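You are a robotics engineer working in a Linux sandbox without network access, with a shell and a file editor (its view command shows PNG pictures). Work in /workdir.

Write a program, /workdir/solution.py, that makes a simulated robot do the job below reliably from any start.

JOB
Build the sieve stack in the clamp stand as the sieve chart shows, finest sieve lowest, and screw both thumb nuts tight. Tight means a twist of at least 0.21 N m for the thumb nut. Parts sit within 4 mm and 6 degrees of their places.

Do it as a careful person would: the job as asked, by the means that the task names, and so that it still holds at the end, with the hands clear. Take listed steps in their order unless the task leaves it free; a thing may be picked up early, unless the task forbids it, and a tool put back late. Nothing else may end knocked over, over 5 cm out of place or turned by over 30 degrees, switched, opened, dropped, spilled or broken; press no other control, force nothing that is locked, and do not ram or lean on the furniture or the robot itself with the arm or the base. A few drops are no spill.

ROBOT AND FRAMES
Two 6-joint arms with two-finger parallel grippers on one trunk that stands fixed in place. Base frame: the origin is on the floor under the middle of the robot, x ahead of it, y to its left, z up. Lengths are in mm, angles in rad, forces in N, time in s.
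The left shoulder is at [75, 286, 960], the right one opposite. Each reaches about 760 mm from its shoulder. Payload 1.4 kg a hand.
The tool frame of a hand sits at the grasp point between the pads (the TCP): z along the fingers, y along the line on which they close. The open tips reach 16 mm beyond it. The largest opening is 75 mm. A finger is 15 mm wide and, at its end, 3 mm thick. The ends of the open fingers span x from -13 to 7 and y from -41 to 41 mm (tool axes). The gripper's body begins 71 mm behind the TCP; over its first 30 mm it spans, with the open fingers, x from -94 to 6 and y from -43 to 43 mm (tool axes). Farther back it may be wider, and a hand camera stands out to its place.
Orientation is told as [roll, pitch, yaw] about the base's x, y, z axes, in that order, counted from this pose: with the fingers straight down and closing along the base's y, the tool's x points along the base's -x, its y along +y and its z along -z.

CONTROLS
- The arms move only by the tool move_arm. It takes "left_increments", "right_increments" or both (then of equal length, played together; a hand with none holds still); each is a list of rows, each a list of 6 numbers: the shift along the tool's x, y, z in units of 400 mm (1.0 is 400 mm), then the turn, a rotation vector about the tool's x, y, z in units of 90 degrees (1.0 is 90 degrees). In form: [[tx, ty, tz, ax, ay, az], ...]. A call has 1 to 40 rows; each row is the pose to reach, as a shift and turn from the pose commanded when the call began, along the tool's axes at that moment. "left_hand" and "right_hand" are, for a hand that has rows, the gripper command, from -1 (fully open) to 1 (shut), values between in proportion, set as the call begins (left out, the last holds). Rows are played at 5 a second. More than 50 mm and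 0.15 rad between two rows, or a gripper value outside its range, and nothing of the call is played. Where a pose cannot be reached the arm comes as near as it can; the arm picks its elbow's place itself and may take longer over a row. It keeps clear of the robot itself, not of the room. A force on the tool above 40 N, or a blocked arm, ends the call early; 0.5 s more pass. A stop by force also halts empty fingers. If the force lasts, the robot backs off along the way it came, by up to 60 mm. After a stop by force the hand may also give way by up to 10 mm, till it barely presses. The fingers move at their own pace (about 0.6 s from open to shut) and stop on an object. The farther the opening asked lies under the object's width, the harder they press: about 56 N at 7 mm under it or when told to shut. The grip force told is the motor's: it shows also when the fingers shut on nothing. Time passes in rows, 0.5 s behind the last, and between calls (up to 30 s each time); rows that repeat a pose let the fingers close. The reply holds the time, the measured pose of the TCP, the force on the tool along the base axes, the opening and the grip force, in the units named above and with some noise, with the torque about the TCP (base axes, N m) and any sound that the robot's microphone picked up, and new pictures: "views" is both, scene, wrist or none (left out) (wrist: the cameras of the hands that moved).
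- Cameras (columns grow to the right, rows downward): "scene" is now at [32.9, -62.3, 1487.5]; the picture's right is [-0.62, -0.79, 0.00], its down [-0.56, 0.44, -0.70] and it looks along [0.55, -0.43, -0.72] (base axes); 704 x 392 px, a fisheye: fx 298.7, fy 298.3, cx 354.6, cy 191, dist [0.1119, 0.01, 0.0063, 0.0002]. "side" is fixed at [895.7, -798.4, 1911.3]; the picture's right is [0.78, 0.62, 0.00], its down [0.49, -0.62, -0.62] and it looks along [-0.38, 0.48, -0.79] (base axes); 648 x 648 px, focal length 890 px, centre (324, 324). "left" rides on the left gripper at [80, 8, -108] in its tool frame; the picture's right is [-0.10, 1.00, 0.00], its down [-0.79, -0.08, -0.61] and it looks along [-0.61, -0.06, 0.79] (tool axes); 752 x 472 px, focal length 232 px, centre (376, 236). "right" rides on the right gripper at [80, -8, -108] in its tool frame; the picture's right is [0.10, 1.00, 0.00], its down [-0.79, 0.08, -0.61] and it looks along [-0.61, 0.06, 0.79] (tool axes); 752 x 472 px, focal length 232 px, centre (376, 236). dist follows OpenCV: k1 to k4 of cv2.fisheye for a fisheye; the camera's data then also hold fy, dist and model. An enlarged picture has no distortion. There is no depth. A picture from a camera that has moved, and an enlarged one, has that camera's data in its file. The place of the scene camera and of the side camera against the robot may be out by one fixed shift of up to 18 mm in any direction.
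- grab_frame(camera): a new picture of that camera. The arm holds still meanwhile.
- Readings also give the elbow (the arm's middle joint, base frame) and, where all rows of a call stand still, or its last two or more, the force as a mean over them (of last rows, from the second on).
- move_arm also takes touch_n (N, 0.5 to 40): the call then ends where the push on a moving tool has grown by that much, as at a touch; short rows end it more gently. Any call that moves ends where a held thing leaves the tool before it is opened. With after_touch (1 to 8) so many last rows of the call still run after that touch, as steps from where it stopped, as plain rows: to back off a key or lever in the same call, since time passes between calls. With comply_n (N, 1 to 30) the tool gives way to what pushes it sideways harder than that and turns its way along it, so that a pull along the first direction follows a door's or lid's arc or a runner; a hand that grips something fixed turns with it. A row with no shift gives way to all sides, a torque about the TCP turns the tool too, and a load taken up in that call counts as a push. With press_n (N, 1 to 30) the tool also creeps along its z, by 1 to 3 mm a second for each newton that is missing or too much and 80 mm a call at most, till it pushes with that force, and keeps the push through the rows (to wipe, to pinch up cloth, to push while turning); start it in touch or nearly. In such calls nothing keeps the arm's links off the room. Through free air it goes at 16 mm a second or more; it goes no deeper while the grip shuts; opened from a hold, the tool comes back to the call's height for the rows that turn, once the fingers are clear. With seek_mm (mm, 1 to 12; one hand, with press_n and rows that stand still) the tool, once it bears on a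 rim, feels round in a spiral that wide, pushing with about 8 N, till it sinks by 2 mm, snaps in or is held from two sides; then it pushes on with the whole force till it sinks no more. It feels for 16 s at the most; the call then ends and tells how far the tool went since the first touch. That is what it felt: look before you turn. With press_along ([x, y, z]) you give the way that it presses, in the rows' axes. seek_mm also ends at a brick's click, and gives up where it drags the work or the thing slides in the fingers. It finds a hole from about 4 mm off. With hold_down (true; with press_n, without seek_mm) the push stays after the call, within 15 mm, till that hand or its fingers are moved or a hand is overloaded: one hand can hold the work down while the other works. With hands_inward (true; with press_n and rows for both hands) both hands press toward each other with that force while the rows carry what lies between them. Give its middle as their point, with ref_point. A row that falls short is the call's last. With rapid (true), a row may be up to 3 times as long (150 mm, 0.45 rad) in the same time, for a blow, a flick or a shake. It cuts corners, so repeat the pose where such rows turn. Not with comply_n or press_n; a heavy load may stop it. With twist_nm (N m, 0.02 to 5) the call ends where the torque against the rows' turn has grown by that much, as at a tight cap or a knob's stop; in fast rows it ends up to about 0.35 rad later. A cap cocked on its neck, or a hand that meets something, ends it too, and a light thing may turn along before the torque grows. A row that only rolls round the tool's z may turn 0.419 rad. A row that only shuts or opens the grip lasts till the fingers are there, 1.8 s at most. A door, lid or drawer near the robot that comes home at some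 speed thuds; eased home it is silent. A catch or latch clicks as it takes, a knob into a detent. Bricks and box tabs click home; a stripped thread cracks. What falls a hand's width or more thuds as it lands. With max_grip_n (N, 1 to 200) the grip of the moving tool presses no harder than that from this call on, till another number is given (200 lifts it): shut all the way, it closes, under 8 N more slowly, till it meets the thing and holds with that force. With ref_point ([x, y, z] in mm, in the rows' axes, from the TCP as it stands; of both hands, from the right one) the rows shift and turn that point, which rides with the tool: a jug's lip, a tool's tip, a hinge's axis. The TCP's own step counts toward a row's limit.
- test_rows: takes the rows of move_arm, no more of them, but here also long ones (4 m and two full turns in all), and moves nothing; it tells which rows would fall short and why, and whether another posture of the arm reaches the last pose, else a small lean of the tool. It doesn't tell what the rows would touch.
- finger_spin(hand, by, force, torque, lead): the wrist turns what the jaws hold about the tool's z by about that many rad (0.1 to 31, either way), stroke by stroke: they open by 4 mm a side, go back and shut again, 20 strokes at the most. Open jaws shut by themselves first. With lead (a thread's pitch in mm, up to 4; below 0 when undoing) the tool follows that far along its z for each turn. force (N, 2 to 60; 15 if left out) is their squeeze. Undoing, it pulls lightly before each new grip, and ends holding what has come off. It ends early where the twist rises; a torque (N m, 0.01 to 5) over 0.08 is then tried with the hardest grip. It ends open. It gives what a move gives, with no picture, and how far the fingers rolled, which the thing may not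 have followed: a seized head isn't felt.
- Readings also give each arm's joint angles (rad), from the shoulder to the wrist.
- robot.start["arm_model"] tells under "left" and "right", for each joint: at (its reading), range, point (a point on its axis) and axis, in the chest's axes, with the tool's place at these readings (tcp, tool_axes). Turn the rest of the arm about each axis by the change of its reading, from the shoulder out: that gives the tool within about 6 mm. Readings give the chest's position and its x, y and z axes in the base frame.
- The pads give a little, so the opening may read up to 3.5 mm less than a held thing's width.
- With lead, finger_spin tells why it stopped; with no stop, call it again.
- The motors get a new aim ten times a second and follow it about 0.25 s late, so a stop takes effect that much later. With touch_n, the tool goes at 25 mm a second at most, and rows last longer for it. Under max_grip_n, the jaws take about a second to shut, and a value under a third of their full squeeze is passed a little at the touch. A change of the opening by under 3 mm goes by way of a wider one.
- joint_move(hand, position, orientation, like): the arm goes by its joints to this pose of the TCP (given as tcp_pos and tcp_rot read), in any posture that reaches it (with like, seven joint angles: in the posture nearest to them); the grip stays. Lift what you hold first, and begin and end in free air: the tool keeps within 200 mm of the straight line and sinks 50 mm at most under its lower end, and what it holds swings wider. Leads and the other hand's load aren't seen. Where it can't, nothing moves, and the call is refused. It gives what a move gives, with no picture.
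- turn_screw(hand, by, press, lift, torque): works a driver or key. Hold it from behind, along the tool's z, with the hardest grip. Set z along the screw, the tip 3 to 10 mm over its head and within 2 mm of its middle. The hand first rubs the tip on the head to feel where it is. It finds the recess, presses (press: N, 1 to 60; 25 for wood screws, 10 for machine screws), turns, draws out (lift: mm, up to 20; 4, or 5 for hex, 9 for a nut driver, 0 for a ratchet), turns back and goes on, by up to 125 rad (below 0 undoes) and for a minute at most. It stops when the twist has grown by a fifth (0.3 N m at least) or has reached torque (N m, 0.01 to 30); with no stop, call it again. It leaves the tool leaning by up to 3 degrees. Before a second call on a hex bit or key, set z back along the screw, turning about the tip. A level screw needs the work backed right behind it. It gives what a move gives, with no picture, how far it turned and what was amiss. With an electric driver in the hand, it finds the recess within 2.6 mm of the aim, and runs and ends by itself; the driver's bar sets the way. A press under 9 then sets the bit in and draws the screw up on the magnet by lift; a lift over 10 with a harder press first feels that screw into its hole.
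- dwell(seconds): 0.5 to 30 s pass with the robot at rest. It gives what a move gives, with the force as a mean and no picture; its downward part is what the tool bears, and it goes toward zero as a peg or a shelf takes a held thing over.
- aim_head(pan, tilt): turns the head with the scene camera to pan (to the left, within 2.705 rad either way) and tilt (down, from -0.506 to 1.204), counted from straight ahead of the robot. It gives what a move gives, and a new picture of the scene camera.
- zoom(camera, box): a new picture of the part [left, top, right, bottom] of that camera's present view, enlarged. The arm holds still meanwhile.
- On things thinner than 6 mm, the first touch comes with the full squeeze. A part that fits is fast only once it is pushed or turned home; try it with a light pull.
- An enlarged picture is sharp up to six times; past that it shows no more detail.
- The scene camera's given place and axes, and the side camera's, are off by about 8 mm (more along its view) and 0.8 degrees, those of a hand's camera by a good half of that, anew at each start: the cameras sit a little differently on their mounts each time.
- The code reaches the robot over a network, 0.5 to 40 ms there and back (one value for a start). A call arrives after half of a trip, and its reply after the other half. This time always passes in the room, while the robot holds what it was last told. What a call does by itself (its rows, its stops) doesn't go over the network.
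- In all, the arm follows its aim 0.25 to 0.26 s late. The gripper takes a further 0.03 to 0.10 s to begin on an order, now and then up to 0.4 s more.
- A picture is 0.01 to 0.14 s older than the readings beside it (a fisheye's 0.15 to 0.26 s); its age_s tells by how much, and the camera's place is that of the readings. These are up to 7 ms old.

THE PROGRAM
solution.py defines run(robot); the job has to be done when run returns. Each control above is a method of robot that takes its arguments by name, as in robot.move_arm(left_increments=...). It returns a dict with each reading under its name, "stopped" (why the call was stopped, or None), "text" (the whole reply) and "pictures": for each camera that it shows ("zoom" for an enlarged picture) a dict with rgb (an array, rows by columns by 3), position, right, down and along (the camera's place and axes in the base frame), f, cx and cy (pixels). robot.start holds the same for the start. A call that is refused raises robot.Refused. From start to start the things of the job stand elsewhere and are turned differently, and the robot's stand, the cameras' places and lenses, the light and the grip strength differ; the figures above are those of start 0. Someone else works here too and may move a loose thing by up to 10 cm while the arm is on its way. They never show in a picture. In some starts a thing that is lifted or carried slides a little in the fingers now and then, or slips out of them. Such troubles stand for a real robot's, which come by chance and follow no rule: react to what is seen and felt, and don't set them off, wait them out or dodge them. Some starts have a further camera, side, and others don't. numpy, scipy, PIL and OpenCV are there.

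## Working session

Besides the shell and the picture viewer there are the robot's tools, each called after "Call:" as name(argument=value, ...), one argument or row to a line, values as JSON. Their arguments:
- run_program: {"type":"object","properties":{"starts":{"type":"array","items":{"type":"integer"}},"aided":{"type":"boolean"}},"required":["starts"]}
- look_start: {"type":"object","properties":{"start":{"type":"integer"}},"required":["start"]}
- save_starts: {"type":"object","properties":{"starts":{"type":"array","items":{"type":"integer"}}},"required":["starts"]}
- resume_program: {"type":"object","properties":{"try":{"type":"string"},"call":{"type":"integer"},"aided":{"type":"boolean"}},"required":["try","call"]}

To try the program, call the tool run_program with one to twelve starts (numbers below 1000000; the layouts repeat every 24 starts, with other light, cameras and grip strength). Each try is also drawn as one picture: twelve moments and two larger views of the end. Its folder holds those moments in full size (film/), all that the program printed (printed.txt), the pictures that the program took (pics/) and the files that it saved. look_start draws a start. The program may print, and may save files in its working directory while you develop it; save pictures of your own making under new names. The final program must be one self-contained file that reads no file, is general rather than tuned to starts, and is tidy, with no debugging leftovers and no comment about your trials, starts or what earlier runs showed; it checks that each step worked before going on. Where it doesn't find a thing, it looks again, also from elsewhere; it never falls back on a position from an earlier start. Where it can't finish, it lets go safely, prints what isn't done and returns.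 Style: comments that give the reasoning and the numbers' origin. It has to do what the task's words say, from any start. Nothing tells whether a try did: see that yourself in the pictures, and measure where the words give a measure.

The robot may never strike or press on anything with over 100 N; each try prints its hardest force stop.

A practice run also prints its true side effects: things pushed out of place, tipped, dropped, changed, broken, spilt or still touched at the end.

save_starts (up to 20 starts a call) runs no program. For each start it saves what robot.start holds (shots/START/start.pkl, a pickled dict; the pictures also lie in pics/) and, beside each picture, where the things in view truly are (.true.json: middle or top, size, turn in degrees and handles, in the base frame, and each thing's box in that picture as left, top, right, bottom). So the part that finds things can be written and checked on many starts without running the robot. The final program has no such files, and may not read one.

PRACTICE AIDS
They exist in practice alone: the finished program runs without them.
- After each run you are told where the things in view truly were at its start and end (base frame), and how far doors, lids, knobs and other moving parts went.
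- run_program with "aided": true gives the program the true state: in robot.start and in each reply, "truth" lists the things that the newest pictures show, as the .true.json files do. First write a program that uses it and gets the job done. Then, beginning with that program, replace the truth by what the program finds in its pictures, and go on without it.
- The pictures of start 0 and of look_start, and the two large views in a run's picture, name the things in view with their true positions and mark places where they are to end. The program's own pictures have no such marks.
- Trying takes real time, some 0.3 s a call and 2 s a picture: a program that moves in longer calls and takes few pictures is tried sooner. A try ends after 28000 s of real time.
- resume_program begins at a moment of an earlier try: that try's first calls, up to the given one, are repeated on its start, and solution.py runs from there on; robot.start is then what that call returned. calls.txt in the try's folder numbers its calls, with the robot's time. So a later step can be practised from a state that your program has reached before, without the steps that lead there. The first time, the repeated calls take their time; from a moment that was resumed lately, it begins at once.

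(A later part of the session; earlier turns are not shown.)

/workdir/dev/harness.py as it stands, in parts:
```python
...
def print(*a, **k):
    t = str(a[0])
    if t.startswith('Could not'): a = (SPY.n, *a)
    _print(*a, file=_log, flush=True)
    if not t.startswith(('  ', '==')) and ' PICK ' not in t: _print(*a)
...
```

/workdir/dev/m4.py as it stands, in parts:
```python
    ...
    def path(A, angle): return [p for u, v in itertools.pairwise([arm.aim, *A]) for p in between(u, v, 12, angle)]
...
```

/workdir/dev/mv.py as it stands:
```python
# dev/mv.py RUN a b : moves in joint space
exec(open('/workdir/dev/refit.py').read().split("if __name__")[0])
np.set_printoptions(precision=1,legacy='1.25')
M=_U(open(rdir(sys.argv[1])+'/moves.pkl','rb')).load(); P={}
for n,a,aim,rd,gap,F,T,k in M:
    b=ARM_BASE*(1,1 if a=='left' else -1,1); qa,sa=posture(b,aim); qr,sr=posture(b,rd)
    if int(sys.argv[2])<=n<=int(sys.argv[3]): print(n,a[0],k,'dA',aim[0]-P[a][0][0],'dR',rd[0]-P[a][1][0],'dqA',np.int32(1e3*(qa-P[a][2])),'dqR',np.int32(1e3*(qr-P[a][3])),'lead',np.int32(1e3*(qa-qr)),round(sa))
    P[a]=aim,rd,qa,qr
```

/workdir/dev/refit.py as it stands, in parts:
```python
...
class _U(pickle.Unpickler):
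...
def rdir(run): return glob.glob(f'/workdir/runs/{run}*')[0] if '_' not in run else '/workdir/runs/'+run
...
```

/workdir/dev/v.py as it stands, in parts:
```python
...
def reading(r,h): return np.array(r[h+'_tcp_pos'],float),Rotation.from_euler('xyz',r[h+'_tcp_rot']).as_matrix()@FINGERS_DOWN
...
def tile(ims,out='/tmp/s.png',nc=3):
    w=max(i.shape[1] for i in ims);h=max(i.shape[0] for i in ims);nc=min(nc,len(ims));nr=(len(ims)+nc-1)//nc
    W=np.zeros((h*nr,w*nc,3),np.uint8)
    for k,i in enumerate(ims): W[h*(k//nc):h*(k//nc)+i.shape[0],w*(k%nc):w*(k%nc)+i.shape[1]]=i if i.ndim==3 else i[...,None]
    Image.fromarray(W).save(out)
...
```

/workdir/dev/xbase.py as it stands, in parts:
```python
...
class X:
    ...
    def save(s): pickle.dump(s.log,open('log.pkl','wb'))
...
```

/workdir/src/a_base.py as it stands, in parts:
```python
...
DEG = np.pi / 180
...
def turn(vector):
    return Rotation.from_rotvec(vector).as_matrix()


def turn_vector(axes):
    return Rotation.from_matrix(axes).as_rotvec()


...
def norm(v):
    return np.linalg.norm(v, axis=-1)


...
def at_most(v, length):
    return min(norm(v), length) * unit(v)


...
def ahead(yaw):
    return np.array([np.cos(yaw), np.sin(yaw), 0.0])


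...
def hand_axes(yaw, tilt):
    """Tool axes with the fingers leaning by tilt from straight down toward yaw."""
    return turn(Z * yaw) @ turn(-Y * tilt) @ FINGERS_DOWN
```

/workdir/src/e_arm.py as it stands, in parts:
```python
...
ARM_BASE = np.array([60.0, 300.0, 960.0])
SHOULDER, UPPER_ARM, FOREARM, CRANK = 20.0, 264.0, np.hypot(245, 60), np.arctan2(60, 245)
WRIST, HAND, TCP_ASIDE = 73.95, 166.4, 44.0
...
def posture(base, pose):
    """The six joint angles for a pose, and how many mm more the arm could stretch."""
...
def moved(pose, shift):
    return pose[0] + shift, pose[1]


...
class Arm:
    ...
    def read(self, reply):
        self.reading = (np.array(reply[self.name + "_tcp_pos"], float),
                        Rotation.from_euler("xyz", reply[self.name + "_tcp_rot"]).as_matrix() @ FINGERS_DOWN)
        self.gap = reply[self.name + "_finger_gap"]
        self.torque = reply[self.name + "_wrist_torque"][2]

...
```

```bash
cd /workdir && python3 dev/mv.py 030_start60 72 100 | cut -c1-200; echo; python3 dev/mv.py 030_start60 153 200 | cut -c1-200
```

```text
72 l 7 dA [66.4  0.2 -1.2] dR [68.8 -0.9  1.3] dqA [  64  291 -533  230  -39   49] dqR [  61  288 -530  218  -25   37] lead [  2   6  -5   6 -10   6] 19
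74 l 2 dA [ 1.9  2.7 -7. ] dR [ 3.  3. -7.] dqA [  7  20 -17   5 -11   7] dqR [ 10  24 -23   7 -14   2] lead [ 0  2  0  4 -7 11] 18
75 l 2 dA [-0.4  0.4 -0.8] dR [-1.4  0.9 -1.7] dqA [ 0  1  0  2 -1  2] dqR [ 0 -2  8  0 -2  9] lead [ 0  6 -8  7 -6  4] 18
76 l 2 dA [ 0.6 -0.2  0.4] dR [ 0.   0.  -0.2] dqA [  0   7 -16  10  -1   0] dqR [ 0  1 -1  1  1  0] lead [  1  12 -22  16  -9   4] 17
77 l 2 dA [ 0.6 -0.2  0.5] dR [ 1.9 -0.8  1.2] dqA [  0   7 -16  11  -1   0] dqR [  1  15 -35  19  -4   0] lead [ 0  3 -4  8 -5  4] 16
78 l 2 dA [-0.8  0.4 -0.3] dR [0.  0.1 0. ] dqA [ 0 -4  8 -2  0  0] dqR [0 0 0 0 0 0] lead [ 0  0  3  5 -5  4] 16
80 l 2 dA [-0.7  0.1 -0.3] dR [-4.1  1.5 -6.8] dqA [ 0 -1  2  1  0  0] dqR [-1 -2 24 -4  0  0] lead [  0   1 -18  10  -6   4] 16
81 l 2 dA [ 2.6 -0.8  5.3] dR [ 5.2 -2.1 11.9] dqA [  1  16 -51  32   0   0] dqR [  1  10 -58  30  -3   1] lead [  0   7 -10  13  -4   4] 13
82 l 2 dA [-1.5  0.8 -3.9] dR [ -4.5   2.  -10.8] dqA [  0  -9  32 -21   0   0] dqR [  0  -3  41 -18   0   0] lead [  0   1 -19  10  -4   3] 15
83 l 2 dA [ 1.9 -0.7  4.2] dR [ 4.7 -2.1 11.3] dqA [  0  11 -37  23   0   0] dqR [  1   4 -43  19  -1   0] lead [  0   8 -12  14  -2   3] 13
84 l 2 dA [-1.7  0.9 -4.4] dR [ -4.1   2.  -11.3] dqA [  0 -10  37 -24   0   0] dqR [  0  -3  42 -20   0   0] lead [  0   0 -17  10  -1   3] 15
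86 l 2 dA [ 1.  -0.8  4.3] dR [ 3.4 -2.  10.7] dqA [  0   4 -25  18   0  -1] dqR [  0   3 -42  24   0   0] lead [ 0  2  0  4 -1  2] 14
87 l 2 dA [-0.9  0.3 -2.2] dR [-4.4  2.7 -8.8] dqA [  0  -6  22 -15   0  -1] dqR [ 0  2 19  2  1  0] lead [  0  -6   2 -13  -2   0] 15
88 l 2 dA [ 2.4 -1.8  4.4] dR [ 1.  -1.5  3.2] dqA [  0   4 -20   5   0  -2] dqR [-1 -2 -2 -2  0 -1] lead [  0   0 -15  -5  -2   0] 14
89 l 2 dA [ 1.5 -0.6  1.7] dR [ 4.7 -2.   8.2] dqA [  0   6 -17   7   0   0] dqR [  0   0 -20  -3   0   0] lead [  0   7 -12   5  -2   0] 13
90 l 2 dA [-2.   0.9 -4.4] dR [ -5.5   3.3 -11. ] dqA [  0 -13  43 -27   0   0] dqR [  0  -9  50 -17   0   0] lead [  0   2 -19  -4  -1  -2] 15
92 l 2 dA [ 1.7 -1.4  3. ] dR [ 6.6 -3.2 11.7] dqA [  0  13 -36  21   0  -1] dqR [  0   2 -36   1   0   0] lead [ -1  13 -19  14  -1  -3] 13
93 l 2 dA [-3.4  0.9 -5.9] dR [ -6.6   2.7 -13.1] dqA [ -1 -13  46 -24   0  -2] dqR [ 0  1 33 -2 -2 -1] lead [-2 -1 -6 -8  1 -5] 16
94 l 2 dA [ 1.9 -1.2  4.5] dR [ 4.1 -3.8  9.8] dqA [  0  12 -40  25   0  -1] dqR [ -2  -2 -21  -1   2  -1] lead [  0  13 -26  18   0  -5] 14
95 l 2 dA [-1.1  1.6 -2.7] dR [-2.2  1.7 -4.7] dqA [  1  -7  24 -13   0   0] dqR [ 0  0 11  0  0  0] lead [  0   5 -13   4   0  -4] 15
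97 l 2 dA [-0.3 -0.1 -4.5] dR [-2.   2.  -8.3] dqA [  0   2  13 -14   0   0] dqR [  1   0  27 -16   0   0] lead [ -1   6 -26   6   1  -4] 16
98 l 2 dA [ 1.3 -1.4 -1.8] dR [ 3.6 -2.6  4.6] dqA [ -1  11 -15   1   1   0] dqR [  0   5 -21   0   0   0] lead [ -2  13 -20   8   3  -5] 15
99 l 2 dA [-1.4  0.5 -4.6] dR [ 1.8 -1.2 -1.1] dqA [  0  -5  27 -19   0   0] dqR [ -1  -4  20 -30   4   0] lead [ -1  12 -14  19   0  -5] 17
100 l 2 dA [-2.8  1.4 -4. ] dR [-0.2  0.  -0.7] dqA [ 0 -5 21 -6  0  0] dqR [ 0 -3 10 -8  1  0] lead [ 0 10 -2 21 -2 -6] 18

153 r 2 dA [ 3.9 -3.5 -6.7] dR [ 1.4 -3.7 -6.7] dqA [ -9  11   7 -19   4  -8] dqR [-5 14 -6  6 -3  0] lead [ 0  1  3 -9 -9  6] 57
154 r 7 dA [66.8  0.8 -2.7] dR [69.7  0.3 -2.5] dqA [ -67  362 -664  284   43  -55] dqR [ -67  371 -676  279   25  -41] lead [-1 -6 14 -5  8 -7] 5
156 r 2 dA [ 1.7  0.8 -1. ] dR [-1.  -0.8 -4.5] dqA [  0  16 -27   8   1  -1] dqR [ 0  8 -3  6  0  0] lead [-1  1 -8 -3 11 -9] 4
157 r 2 dA [2.3 1.4 1.6] dR [4.4 2.7 7.1] dqA [  0  21 -45  16   2  -2] dqR [ -1  20 -59  16   6  -7] lead [ 0  1  5 -3  7 -4] 3
158 r 2 dA [-0.8 -0.5 -3.3] dR [ -3.9  -1.9 -11.5] dqA [  0 -20  54 -33   0   0] dqR [ 0  4 22  0  0  0] lead [ -1 -23  37 -37   7  -5] 4
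159 r 2 dA [2.2 0.9 5.4] dR [ 2.5 -0.3  5.1] dqA [  0   2 -19   3   0   0] dqR [ -3 -22  32 -28   4   0] lead [  1   0 -14  -4   3  -4] 4
160 r 2 dA [0.2 1.  1.1] dR [ 4.5  3.9 10.3] dqA [  1   6 -17   8  -1   0] dqR [  1  14 -56  12   1   0] lead [ 1 -7 24 -8  0 -3] 3
162 r 2 dA [ -4.4  -2.5 -10.4] dR [ -8.8  -4.4 -18.6] dqA [  0 -19  67 -26   5 -10] dqR [  1 -24  99 -27   1  -5] lead [ 0 -2 -6 -8  5 -8] 6
163 r 2 dA [3.1 1.4 5. ] dR [ 8.6  3.8 11.9] dqA [  -1   52 -121   65    2   -3] dqR [  -1   50 -129   44    0   -1] lead [ 0  0  0 13  7 -9] 2
164 r 2 dA [-3.8 -1.7 -4.6] dR [ -8.3  -4.3 -11.4] dqA [  0 -44 100 -47   3  -3] dqR [  0 -36  97 -22   3  -7] lead [  0  -7   3 -11   6  -5] 5
165 r 2 dA [2.8 1.8 4.5] dR [10.6  7.8 15.8] dqA [   0   46 -107   55    0    0] dqR [   1   60 -156   40    0    0] lead [ -1 -22  52   3   6  -6] 2
166 r 2 dA [-6.3 -4.9 -8.9] dR [-15.  -11.1 -19.5] dqA [ -1 -60 144 -60   1  -1] dqR [ -2 -78 196 -43   0  -1] lead [  0  -4   1 -14   7  -7] 6
169 r 2 dA [2.6 1.7 2.2] dR [5.9 3.7 7.3] dqA [  0  25 -55  23  -1   2] dqR [  0  11 -36  -5   0   0] lead [  0   9 -17  14   6  -4] 4
170 r 2 dA [0.9 0.4 0.7] dR [2.1 1.  1.9] dqA [  0   8 -17   7   0   1] dqR [  0  30 -67  33   1  -1] lead [  0 -13  31 -11   4  -1] 4
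171 r 2 dA [-0.6 -0.3 -0.7] dR [-4.  -1.5 -5.8] dqA [  0 -16  35 -20  -1   1] dqR [  1 -33  83 -37  -2   1] lead [ -1   3 -15   5   5  -1] 5
172 r 2 dA [2.3 0.8 3.6] dR [4.8 2.4 8.4] dqA [  0  22 -56  27   0   1] dqR [  0  29 -82  33   0   0] lead [-1 -3 10  0  4  0] 3
173 r 2 dA [-1.2 -0.9 -2.5] dR [-4.2 -3.1 -9.5] dqA [  0 -26  61 -34   0   1] dqR [ -1 -28  85 -36   2   0] lead [  0   0 -13   1   2   1] 5
175 r 2 dA [2.1 1.5 6.8] dR [-0.4  0.5  4.5] dqA [  1 -21  26 -27  -6   6] dqR [  1 -23  33 -19  -2   4] lead [  0   1 -20  -6  -1   3] 6
176 r 2 dA [2.4 1.1 2.2] dR [1.6 1.7 1.8] dqA [  0  -1   0 -12  -4   3] dqR [  1  -6  13 -19   0   0] lead [  0   7 -32   0  -5   6] 6
177 r 2 dA [ 1.2 -0.1  1. ] dR [ 5.7  2.8 10.5] dqA [  0   6 -14   5  -1   0] dqR [ -1   1 -28  -6   1  -1] lead [  0  11 -18  12  -7   8] 5
178 r 2 dA [-3.4 -2.5 -7.8] dR [ -7.   -4.  -16.7] dqA [  0 -33  91 -49  -3   2] dqR [  0  -6  57 -10  -3   6] lead [ -1 -15  15 -27  -8   5] 9
179 r 2 dA [2.5 0.9 6.2] dR [ 6.2  2.9 15. ] dqA [  0  16 -53  29  -1   0] dqR [ -1  -6 -26  -6   0   0] lead [  0   8 -11   9  -9   4] 7
181 r 2 dA [-4.  -1.9 -6.9] dR [-3.9 -0.8 -5.8] dqA [  1  27 -44  50  -3   6] dqR [  3  35 -62  61  -6   6] lead [-2  0  7 -1 -6  4] 5
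182 r 2 dA [-0.5 -1.1 -2.3] dR [-2.4 -2.5 -9.3] dqA [ -1  -6  19 -10   1   0] dqR [ -1  -4  37 -15   0   0] lead [ -2  -1 -10   3  -5   3] 6
183 r 2 dA [1.2 0.8 4.6] dR [ 3.2  1.3 11.8] dqA [  0  24 -66  40   0   0] dqR [  0   3 -43  20   0   0] lead [ -1  20 -32  23  -4   2] 4
184 r 2 dA [-1.2 -0.2 -4.3] dR [-2.1 -1.4 -6.2] dqA [  0 -11  37 -22   0   0] dqR [ 0  5  5  5  3 -1] lead [ 0  3 -1 -3 -6  3] 5
185 r 2 dA [0.4 0.8 0.3] dR [2.3 1.3 1.5] dqA [  0  10 -21  11   0   0] dqR [  0   9 -20   1   0   0] lead [ 0  3 -1  6 -7  4] 4
187 r 2 dA [-1.   0.8 -4.6] dR [-3.2 -0.2 -8. ] dqA [  2   0  15 -11  -1   2] dqR [ 2  0 24 -6 -2  3] lead [ 0  4 -9  1 -6  3] 5
188 r 2 dA [ 1.3  1.  -1.9] dR [3.5 1.3 1.1] dqA [  0  20 -32  12   0   0] dqR [ -1  18 -35   5   1   0] lead [ 1  5 -6  8 -7  4] 4
189 r 2 dA [-1.2  0.1 -2.7] dR [-1.5  0.6 -1.9] dqA [  1  -9  28 -15   0   1] dqR [ 2 -6 19 -9 -2  0] lead [ 0  2  2  1 -6  4] 5
190 r 2 dA [-0.1 -0.3 -1.7] dR [ 0.2 -1.4 -0.5] dqA [ 0  0  7 -4  0  0] dqR [ -2 -15  33 -20   0   0] lead [  1  17 -23  17  -5   5] 5
191 r 2 dA [-0.3  0.6 -1.7] dR [ 0.5  1.7 -0.1] dqA [ 1  6 -8  3  0  1] dqR [  2  20 -40  21  -2   1] lead [ 0  3  9  0 -3  5] 5
192 r 2 dA [-0.6 -0.6 -1.7] dR [-0.4 -0.1 -0.2] dqA [  0  -6  19 -10   1   0] dqR [  0 -16  36 -23  -1  -1] lead [ 0 13 -7 12 -1  6] 5
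193 r 2 dA [-0.4 -0.5 -1.7] dR [ 0.3 -0.2 -0.5] dqA [ 0  0  5 -2  1  0] dqR [  0   6 -11   6   1   0] lead [0 7 8 3 0 6] 5
194 r 2 dA [-0.6 -0.3 -1.7] dR [-0.1 -1.1 -0.2] dqA [ 0 -2 10 -5  0  0] dqR [ -1 -16  35 -21  -1   1] lead [  0  21 -16  20   1   6] 6
196 r 3 dA [0. 0. 0.] dR [ 1.4  0.8 -2.1] dqA [0 0 0 0 0 0] dqR [ 0  7 -3 -7 -1  0] lead [  0  14 -13  28   2   6] 6
197 r 4 dA [ 0.   0.  31.5] dR [-4.4 -2.7 24. ] dqA [   0   87 -300  213    0    0] dqR [   0   42 -189  165    0    0] lead [   0   60 -124   75    2    6] -2
198 r 2 dA [ 0.3 -1.   1.7] dR [ 0.3 -0.2  1.4] dqA [  0 -65 131 -80   0  -7] dqR [ 0 -5  6 -4  1 -1] lead [0 0 0 0 0 0] 1
199 r 2 dA [-0.1 -0.4  0.1] dR [-0.1 -0.4  0.1] dqA [ 0 -1  2  0 -1  0] dqR [ 0 -1  2  0 -1  0] lead [0 0 0 0 0 0] 1
200 r 2 dA [1.5 1.  3.6] dR [1.5 1.  3.6] dqA [  0  20 -51  22   0   0] dqR [  0  20 -51  22   0   0] lead [0 0 0 0 0 0] 0
```

```bash
cd /workdir && ls runs/*/moves.pkl && cat > dev/db.py <<'EOF'
exec(open('/workdir/dev/refit.py').read().split("if __name__")[0])
import matplotlib; matplotlib.use('Agg'); import matplotlib.pyplot as plt
EOF
python3 dev/db.py; cat dev/v.py | head -40
```

```text
runs/021_start4/moves.pkl
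runs/022_start0/moves.pkl
runs/023_start0/moves.pkl
runs/024_start0/moves.pkl
runs/025_start0/moves.pkl
runs/026_start0/moves.pkl
runs/027_start0/moves.pkl
runs/028_start0/moves.pkl
runs/029_start0/moves.pkl
runs/030_start51/moves.pkl
runs/030_start60/moves.pkl
import sys,glob,json,pickle,time,os
from PIL import Image
for _f in sorted(glob.glob('/workdir/src/*.py')): exec(compile(open(_f).read(),_f,'exec'))
np.set_printoptions(precision=2,suppress=True,linewidth=170)
def pf(r,n): return glob.glob(f'/workdir/runs/{r}*/pics/{n:03d}_*.png')[0] if '_' not in r else glob.glob(f'/workdir/runs/{r}/pics/{n:03d}_*.png')[0]
def lp(f):
    p=json.load(open(f[:-4]+'.json')); p['rgb']=np.array(Image.open(f).convert('RGB')); return p
def reading(r,h): return np.array(r[h+'_tcp_pos'],float),Rotation.from_euler('xyz',r[h+'_tcp_rot']).as_matrix()@FINGERS_DOWN
def handpics(run):
    d=glob.glob(f'/workdir/runs/{run}*')[0] if '_' not in run else '/workdir/runs/'+run
    L=pickle.load(open(d+'/log.pkl','rb')); F=[(f,json.load(open(f[:-4]+'.json'))) for f in sorted(glob.glob(d+'/pics/*.png'))]; last=None
    for n,k,r,t in L:
        if 'left_tcp_pos' in r: last=r
        if n in('zoom','grab_frame') and k['camera'] in('left','right'):
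            m=list(r['pictures'].values())[0]
            f=[f for f,j in F if np.allclose(j['position'],m['position'],atol=.06) and abs(j['f']-m['f'])<.1 and abs(j['cx']-m['cx'])<.1]
            if f and last: yield f[0],k['camera'],last,r.get('truth')
def draw(view,items,im=None,s=1):
    im=cv2.resize(view.rgb.astype(np.uint8),None,fx=s,fy=s,interpolation=cv2.INTER_CUBIC) if im is None else im
    for shape,pose,others,col in items:
        P,T=shape.edges(pose,view.eye,others); px,_=view.outline(pose,P,T)
        for u,v in (px[view.shows(px)]+.5)*s-.5: cv2.circle(im,(int(round(u)),int(round(v))),1,col,-1)
    return im
def tile(ims,out='/tmp/s.png',nc=3):
    w=max(i.shape[1] for i in ims);h=max(i.shape[0] for i in ims);nc=min(nc,len(ims));nr=(len(ims)+nc-1)//nc
    W=np.zeros((h*nr,w*nc,3),np.uint8)
    for k,i in enumerate(ims): W[h*(k//nc):h*(k//nc)+i.shape[0],w*(k%nc):w*(k%nc)+i.shape[1]]=i if i.ndim==3 else i[...,None]
    Image.fromarray(W).save(out)
def around(view,im,P,w,h,s=1,flip=True):
    u,v=((view.pixels(P)+.5)*s).astype(int); u=int(np.clip(u,w//2,im.shape[1]-w//2)); v=int(np.clip(v,h//2,im.shape[0]-h//2))
    c=im[max(v-h//2,0):v+h//2,max(u-w//2,0):u+w//2]; return np.ascontiguousarray(c[::-1,::-1] if flip else c)
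def tpose(t): return np.array([*t['centre'][:2],t['centre'][2]-t['size'][2]/2],float),turn(Z*t['yaw']*DEG)Traceback (most recent call last):
  File "/workdir/dev/db.py", line 2, in <module>
    import matplotlib; matplotlib.use('Agg'); import matplotlib.pyplot as plt
    ^^^^^^^^^^^^^^^^^
ModuleNotFoundError: No module named 'matplotlib'
```

```bash
cd /workdir && cat > dev/db.py <<'EOF'
exec(open('/workdir/dev/refit.py').read().split("if __name__")[0])
def load(run):
    M=_U(open(rdir(run)+'/moves.pkl','rb')).load(); P={}; R=[]
    for n,a,aim,rd,gap,F,T,k in M:
        b=ARM_BASE*(1,1 if a=='left' else -1,1); qa,sa=posture(b,aim); qr,sr=posture(b,rd)
        if a in P: R.append(np.r_[n,a=='left',sa,k,qa-qr,qr-P[a][1],qa-P[a][0],qr])
        P[a]=qa,qr
    return np.array(R)
if __name__=='__main__':
    ims=[]
    for run in sys.argv[1:]:
        R=load(run)
        for j in range(6):
            im=np.full((260,260,3),255,np.uint8); cv2.line(im,(130,0),(130,260),(200,)*3)
            for g in (-20,-10,0,10,20): cv2.line(im,(0,130-4*g),(260,130-4*g),(200,)*3)
            for r in R[R[:,2]>45]:
                x=np.arcsinh(r[10+j]*1e3/4)*22; y=r[4+j]*1e3*4
                cv2.circle(im,(int(130+x),int(130-y)),2,(255,0,0) if r[1] else (0,0,255),-1)
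            ims.append(im)
    tile(ims,nc=6)
EOF
python3 dev/db.py 030_start51 030_start60 021_start4
```

```text
(no output)
```

View /tmp/s.png

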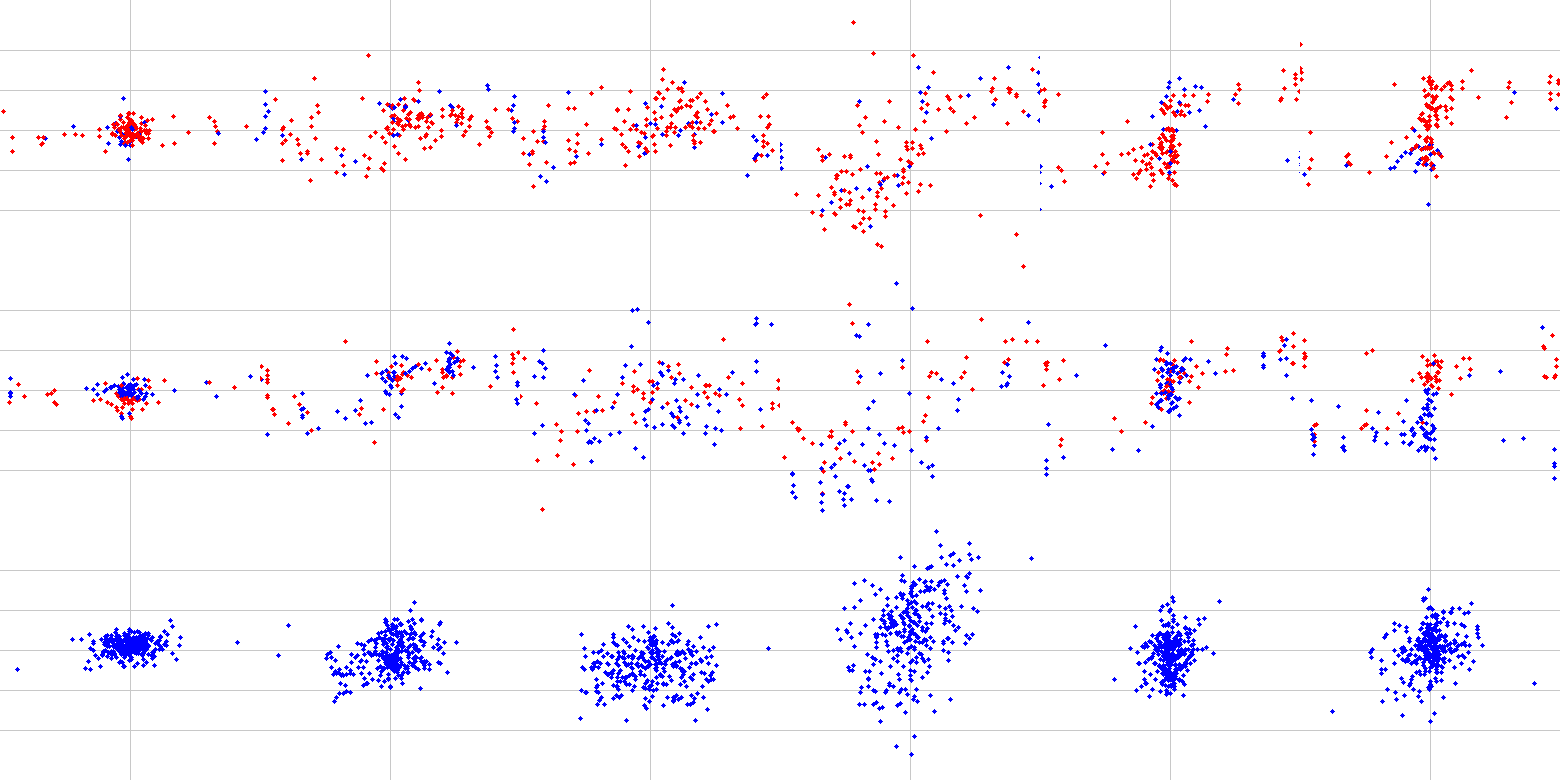

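```bash
cd /workdir && cat > dev/simctl.py <<'EOF'
exec(open('/workdir/dev/v.py').read())
def pose_of(base,q):
    out=ahead(q[0]); across=np.cross(Z,out)
    up,fore,link=(np.sin(a)*out+np.cos(a)*Z for a in (q[1],q[1]+q[2]-CRANK,q[1]+q[2]+q[3]))
    un=np.cross(across,link); z=np.cos(q[4])*link+np.sin(q[4])*across
    axes=turn(z*q[5])@np.c_[un,np.cross(z,un),z]
    return base+SHOULDER*out+UPPER_ARM*up+FOREARM*fore+WRIST*link+axes@(TCP_ASIDE,0,HAND),axes
B=ARM_BASE; D=np.array([1,5.5,1.5,13,9,9])*1e-3
rng=np.random.default_rng(0)
class Sim:
    def __init__(s,start):
        s.d=D*rng.uniform(.75,1.3,6); s.true_sag=rng.normal(0,1,6)*np.array([.7,3,5,4,1.5,1.5])*1e-3
        s.q=posture(B,start)[0]; s.aim=start; s.reading=start; s.n=0; s.sag=np.zeros(6); s.path=[]
    def play(s,aim):
        s.aim=aim; s.n+=1
        c=posture(B,(aim[0]+rng.normal(0,.55,3),turn(rng.normal(0,.0015,3))@aim[1]))[0]-s.true_sag
        s.q=np.clip(s.q,c-s.d,c+s.d); s.reading=pose_of(B,s.q); s.path.append(s.reading[0])
    def settle(s,goal,aside=1.,up=2.,tries=5):
        for _ in range(tries):
            lack=goal[0]-s.reading[0]
            if norm(lack[:2])<aside and abs(lack[2])<up and norm(turn_vector(goal[1]@s.reading[1].T))<1.2*DEG: break
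            s.nudge(goal)
    def lower(s,goal,step):
        for _ in range(40):
            above=(s.reading[0]-goal[0])[2]
            if above<.6: break
            s.nudge(moved(goal,(above-np.clip(above,2.5,step))*Z))
class A(Sim):
    kp,kr=.3,.75
    def nudge(s,goal):
        lack,rot=goal[0]-s.reading[0],turn_vector(goal[1]@s.reading[1].T)
        s.play((s.aim[0]+lack-s.kp*at_most(lack,5),turn(rot-s.kr*at_most(rot,DEG))@s.aim[1]))
class C(A): kp,kr=.3,.3
class C2(A): kp,kr=.5,.5
class F(Sim):
    g,w,k=.4,.003,1.
    def nudge(s,goal):
        want=posture(B,goal)[0]; lack=want-s.q
        s.play(pose_of(B,want+s.sag+s.k*D*np.tanh(lack/s.w))); s.sag+=s.g*(want-s.q)
class F2(F): g=.25
class F3(F): w=.006
class F4(F): w=.006; k=.7
class F5(F): w=.0015
if __name__=='__main__':
  for x,z,t in ((515,900,38),(565,830,40),(565,976,44),(565,976,40),(615,880,40)):
    goal=(np.array([x,10.,z]),hand_axes(-10*DEG,t*DEG)); assert norm(pose_of(B,posture(B,goal)[0])[0]-goal[0])<1e-6
    print('stretch',round(posture(B,goal)[1]))
    for K in (A,C,C2,F,F2,F3,F4,F5):
        R=[]
        for k in range(150):
            s=K(moved(goal,np.array([-70,0,22]))); s.nudge(moved(goal,np.array([-65,0,13])));s.nudge(moved(goal,np.array([2,2,12]))); s.path=[]; s.n=0
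            for tol in np.linspace(.8,1.8,6)*1.2:
                s.settle(moved(goal,4*Z),.8,2)
                if norm((s.reading[0]-goal[0])[:2])<tol: break
            fail=norm((s.reading[0]-goal[0])[:2])>=tol; low=min(p[2] for p in s.path)-z; n=s.n; s.path=[s.reading[0]]
            s.lower(moved(goal,-6*Z),6); P=np.array(s.path)-goal[0]; i=np.argmax(P[:,2]<0); f=P[i-1,2]/(P[i-1,2]-P[i,2]) if i else 1
            R.append((fail,low,n,norm((P[i-1]+f*(P[i]-P[i-1]))[:2]),norm(P[i:,:2]).max()))
        R=np.array(R); print(f'  {K.__name__:3} fail {R[:,0].mean():.2f} touch {(R[:,1]<0).mean():.2f} calls {R[:,2].mean():.1f} entry',np.percentile(R[:,3],(50,90)),'after',np.percentile(R[:,4],(50,90)))
EOF
time python3 dev/simctl.py
```

```text
stretch 72
  A   fail 0.00 touch 0.46 calls 5.5 entry [1.13 2.34] after [1.54 3.84]
  C   fail 0.00 touch 0.23 calls 5.1 entry [1.42 2.67] after [2.2  5.16]
  C2  fail 0.00 touch 0.14 calls 5.0 entry [1.49 3.03] after [1.96 4.77]
  F   fail 0.00 touch 0.00 calls 3.0 entry [0.59 1.18] after [1.08 1.74]
  F2  fail 0.00 touch 0.03 calls 2.9 entry [0.66 1.22] after [1.02 1.89]
  F3  fail 0.00 touch 0.03 calls 3.6 entry [0.62 1.29] after [1.02 1.85]
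  F4  fail 0.00 touch 0.06 calls 4.2 entry [0.67 1.3 ] after [1.1  1.74]
  F5  fail 0.00 touch 0.01 calls 2.6 entry [0.6  1.13] after [1.07 1.81]
stretch 60
  A   fail 0.00 touch 0.52 calls 6.9 entry [1.09 2.26] after [1.62 3.38]
  C   fail 0.00 touch 0.25 calls 4.5 entry [1.43 2.64] after [2.44 4.72]
  C2  fail 0.00 touch 0.17 calls 5.1 entry [1.38 2.85] after [2.06 4.31]
  F   fail 0.00 touch 0.01 calls 2.9 entry [0.56 1.03] after [1.02 1.77]
  F2  fail 0.00 touch 0.03 calls 3.2 entry [0.55 1.19] after [0.98 1.72]
  F3  fail 0.00 touch 0.01 calls 3.2 entry [0.64 1.19] after [1.07 1.83]
  F4  fail 0.00 touch 0.04 calls 3.6 entry [0.61 1.19] after [1.13 1.97]
  F5  fail 0.00 touch 0.00 calls 2.9 entry [0.51 1.01] after [0.97 1.69]
stretch 28
  A   fail 0.01 touch 0.94 calls 9.1 entry [1.01 1.82] after [1.8  3.66]
  C   fail 0.00 touch 0.77 calls 5.6 entry [0.8  1.75] after [1.64 4.33]
  C2  fail 0.00 touch 0.75 calls 5.6 entry [0.85 1.78] after [1.59 3.93]
  F   fail 0.00 touch 0.03 calls 3.0 entry [0.51 0.94] after [0.91 1.58]
  F2  fail 0.00 touch 0.06 calls 3.3 entry [0.55 0.97] after [0.93 1.58]
  F3  fail 0.00 touch 0.06 calls 3.5 entry [0.53 0.98] after [0.94 1.75]
  F4  fail 0.00 touch 0.21 calls 4.8 entry [0.58 1.09] after [1.04 1.98]
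  F5  fail 0.00 touch 0.01 calls 2.7 entry [0.53 0.96] after [1.02 1.57]
stretch 12
  A   fail 0.31 touch 0.99 calls 19.2 entry [1.27 4.2 ] after [2.84 4.96]
  C   fail 0.00 touch 0.95 calls 7.9 entry [0.83 1.93] after [1.93 5.31]
  C2  fail 0.01 touch 0.89 calls 8.2 entry [0.86 1.9 ] after [2.01 4.73]
  F   fail 0.00 touch 0.07 calls 3.0 entry [0.5  1.05] after [0.99 1.91]
  F2  fail 0.00 touch 0.07 calls 3.8 entry [0.57 1.05] after [1.03 1.69]
  F3  fail 0.00 touch 0.11 calls 4.0 entry [0.57 1.15] after [1.05 1.7 ]
  F4  fail 0.00 touch 0.27 calls 6.2 entry [0.58 1.16] after [1.23 2.14]
  F5  fail 0.00 touch 0.05 calls 2.7 entry [0.5  1.03] after [0.96 1.57]
stretch 7
  A   fail 0.57 touch 0.99 calls 25.0 entry [2.33 5.06] after [3.96 6.17]
  C   fail 0.02 touch 0.95 calls 10.5 entry [1.26 2.09] after [3.33 6.18]
  C2  fail 0.01 touch 0.82 calls 9.6 entry [1.12 2.34] after [2.89 5.03]
  F   fail 0.00 touch 0.09 calls 3.3 entry [0.57 1.17] after [1.09 1.85]
  F2  fail 0.00 touch 0.14 calls 4.3 entry [0.55 0.93] after [1.15 2.05]
  F3  fail 0.00 touch 0.13 calls 3.9 entry [0.58 1.09] after [1.16 2.02]
  F4  fail 0.01 touch 0.35 calls 7.1 entry [0.65 1.14] after [1.34 2.57]
  F5  fail 0.00 touch 0.10 calls 3.1 entry [0.59 1.17] after [1.02 1.93]
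real	0m23.394s
user	0m23.342s
sys	0m0.068s
```

```bash
cd /workdir && ls runs/030_start51 runs/030_start51/film | grep -v '^f0' ; python3 dev/mv.py 030_start51 184 213 | cut -c1-200; grep -n "" runs/030_start51/calls.txt | sed -n '184,202p' | cut -c1-100
```

```text
runs/030_start51:
calls.txt
film
film.png
fits.pkl
log.txt
moves.pkl
pics
printed.txt
solution.py
state0020.pkl
state0049.pkl
state0088.pkl
state0119.pkl
state0151.pkl
state0183.pkl

runs/030_start51/film:
00_0s.png
01_23s.png
02_47s.png
03_75s.png
04_96s.png
05_122s.png
06_156s.png
07_201s.png
08_255s.png
09_317s.png
10_387s.png
11_455s.png
184 l 11 dA [  86.  -142.5  -88. ] dR [  87.4 -140.8  -86. ] dqA [ -37  667 -633  -77 -338  500] dqR [ -39  662 -631  -77 -317  484] lead [-1  2 -5 -6 -9  9] 67
186 l 4 dA [ -5.2  -4.5 -24. ] dR [ -3.9  -4.2 -21.4] dqA [  -8    8   98 -135  -11   -8] dqR [  -7    7   88 -125   -8    0] lead [ -1   3   3 -16 -12   1] 80
187 l 2 dA [-0.8 -0.4 -2.9] dR [-0.4 -0.9 -2.6] dqA [  0   0  12 -17  -2  -2] dqR [  0   1  10 -16  -3   0] lead [ -1   2   6 -16 -11   0] 82
189 l 3 dA [ -1.1   0.6 -16.1] dR [ -1.1   0.4 -16.2] dqA [  0  22  28 -51  -3  -2] dqR [  2  21  32 -56 -10   0] lead [ -2   3   2 -12  -4  -2] 86
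190 l 3 dA [  0.3   0.2 -12.2] dR [  0.4  -0.2 -11.6] dqA [  1  23  10 -33  -1  -1] dqR [  0  21  11 -35   0   0] lead [ -1   5   1 -10  -7  -2] 88
191 l 2 dA [-0.   0.3 -1.5] dR [-0.1 -0.4 -1.6] dqA [ 1  2  1 -3 -1 -1] dqR [ 0  2  3 -7  0  0] lead [ 0  4  0 -6 -9 -4] 88
193 l 2 dA [ 0.2  1.1 -0.1] dR [ 1.5  0.3 -0.2] dqA [ 2  0  0  1 -2  0] dqR [ 2  3 -4  0 -1  0] lead [  0   1   5  -4 -10  -4] 88
194 l 2 dA [-0.6  0.8 -0.4] dR [-0.3 -0.1  0. ] dqA [ 1 -1  3  0 -2  0] dqR [ 0  0  1  0 -1  0] lead [  1   0   7  -4 -10  -4] 89
195 l 2 dA [-0.4  0.9 -0.4] dR [ 0.7 -0.2  0.1] dqA [ 1 -1  3  0 -1  0] dqR [ 1  0  1 -5 -4  0] lead [ 0  0  9  2 -8 -4] 89
196 l 2 dA [-0.9  1.  -0.5] dR [0.  0.1 0. ] dqA [ 0 -2  4  0  0  0] dqR [ 0 -1  3 -4 -2  0] lead [ 0 -1 10  7 -6 -5] 90
197 l 2 dA [-0.9  1.  -0.5] dR [0. 0. 0.] dqA [ 0 -1  3  1  0  0] dqR [  0  -2   8 -10   0  -1] lead [ 0  0  5 19 -6 -4] 90
198 l 3 dA [0. 0. 0.] dR [ 1.2 -0.4  1.1] dqA [0 0 0 0 0 0] dqR [ 1  0 -4  0 -1  0] lead [-1 -1  9 18 -4 -4] 90
199 l 6 dA [ 0.  -0.  51.7] dR [-4.9  4.6 42.3] dqA [  0 -86 -65 152   0   0] dqR [  0 -74 -60 169  -1   2] lead [ -1 -12   5   1  -3  -6] 81
200 l 2 dA [ 4.3 -4.1  9.7] dR [ 4.9 -4.8 11.3] dqA [  0  -4 -24   8   1  -1] dqR [  0  -5 -28  10   0   0] lead [ -1 -11   9   0  -2  -7] 78
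202 l 2 dA [  1.3   0.7 -12. ] dR [ -2.7   3.3 -10.2] dqA [  1  15  25 -46   2   4] dqR [  1   2  35 -30   0   0] lead [ -1   0   0 -15   0  -3] 81
203 l 2 dA [ 1.6 -2.4 -6.6] dR [ 1.5 -2.4 -6.9] dqA [ -1  18  -2 -19   0  -1] dqR [ -1  20  -8 -12   0   0] lead [ -1  -1   5 -22   0  -4] 81
204 l 2 dA [ 0.3 -0.5 -6.5] dR [ 1.1 -1.4 -4.9] dqA [  0   9  11 -25   0   0] dqR [  0   9   6 -23   0   0] lead [  0  -1  10 -24   0  -4] 82
205 l 2 dA [-0.6  0.7 -6.5] dR [-0.5  1.8 -8.6] dqA [  0   5  18 -26   0   0] dqR [  1   9  19 -26   0   0] lead [ -2  -4   9 -24   0  -5] 85
206 l 2 dA [-0.2 -0.8 -6.5] dR [ 0.9 -1.3 -4.1] dqA [ -1  11   9 -22   0  -1] dqR [  0   5  12 -29   0   0] lead [ -3   0   5 -17   0  -6] 86
207 l 2 dA [-0.9  0.3 -6.5] dR [-0.6  0.2 -6.4] dqA [  0   8  12 -20   0  -1] dqR [  0  10   8 -16   0   0] lead [ -3  -1  10 -22   0  -7] 88
208 l 2 dA [-0.4  0.1 -6.5] dR [-0.6  0.8 -5.6] dqA [  0  10   9 -20   0   0] dqR [  0   6  12 -19   0   0] lead [ -3   2   7 -23   0  -8] 89
209 l 2 dA [ 0.1 -0.5 -6.5] dR [ 0.  -0.7 -6.4] dqA [  0  13   3 -17   0   0] dqR [ -1  12   5 -20   0   0] lead [ -3   3   4 -20   0  -8] 90
210 l 2 dA [ 0.1  0.  -6.5] dR [ 3.4 -3.7 -0.8] dqA [  0  13   4 -17   0   0] dqR [ -1   7   1 -30   0   0] lead [-2  9  7 -6 -1 -7] 91
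211 l 2 dA [-2.8  3.1 -6.7] dR [-0.4  0.7 -1. ] dqA [  1   4  17 -11  -1   0] dqR [  0  -4  16 -19  -1   0] lead [-1 18  8  1 -1 -6] 93
212 l 3 dA [0. 0. 0.] dR [ 2.2 -1.7 -2.2] dqA [0 0 0 0 0 0] dqR [  0   6   4 -25   0  -2] lead [-2 11  3 26 -1 -4] 93
213 l 6 dA [ 0.  -0.  56.7] dR [-7.2  5.1 42.8] dqA [   0 -101  -61  163    0    0] dqR [ -1 -83 -54 180   0   1] lead [ 0 -5 -3  9 -2 -5] 84
184:184 272.3 s move_arm
185:185 272.3 s zoom
186:186 274.3 s move_arm
187:187 275.3 s move_arm
188:188 275.3 s zoom
189:189 276.6 s move_arm
190:190 277.8 s move_arm
191:191 278.7 s move_arm
192:192 278.8 s zoom
193:193 279.9 s move_arm
194:194 280.8 s move_arm
195:195 281.8 s move_arm
196:196 282.7 s move_arm
197:197 283.6 s move_arm
198:198 289.6 s move_arm
199:199 291.3 s move_arm
200:200 292.3 s move_arm
201:201 292.3 s zoom
202:202 294.3 s move_arm
```

View /workdir/start0/pics/000_side.png

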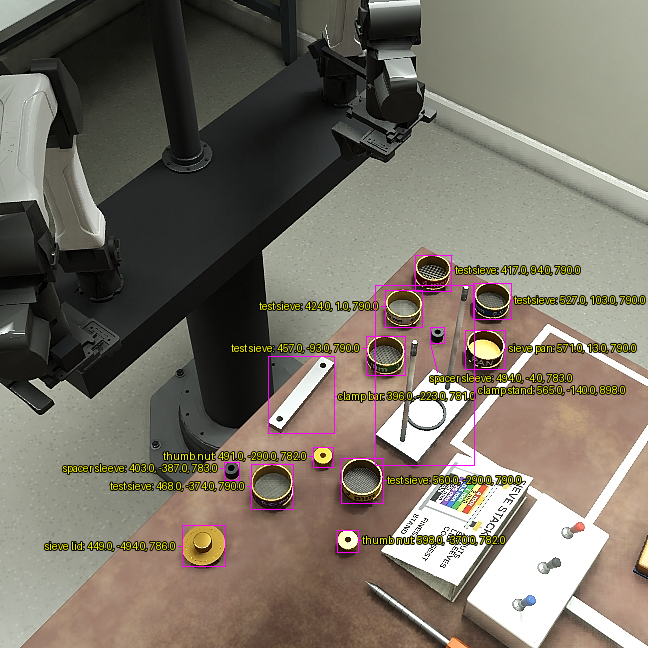

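```bash
cd /workdir && python3 -c "
from PIL import Image
import glob
F=sorted(glob.glob('runs/030_start51/film/*.png'))
ims=[Image.open(F[i]) for i in (2,4,7,8)]; print(ims[0].size)
w,h=ims[0].size; s=700/w
W=Image.new('RGB',(1400,int(2*h*s)))
for k,i in enumerate(ims): W.paste(i.resize((700,int(h*s))),(700*(k%2),int(h*s)*(k//2)))
W.save('/tmp/s.png')"
```

```text
(640, 400)
```

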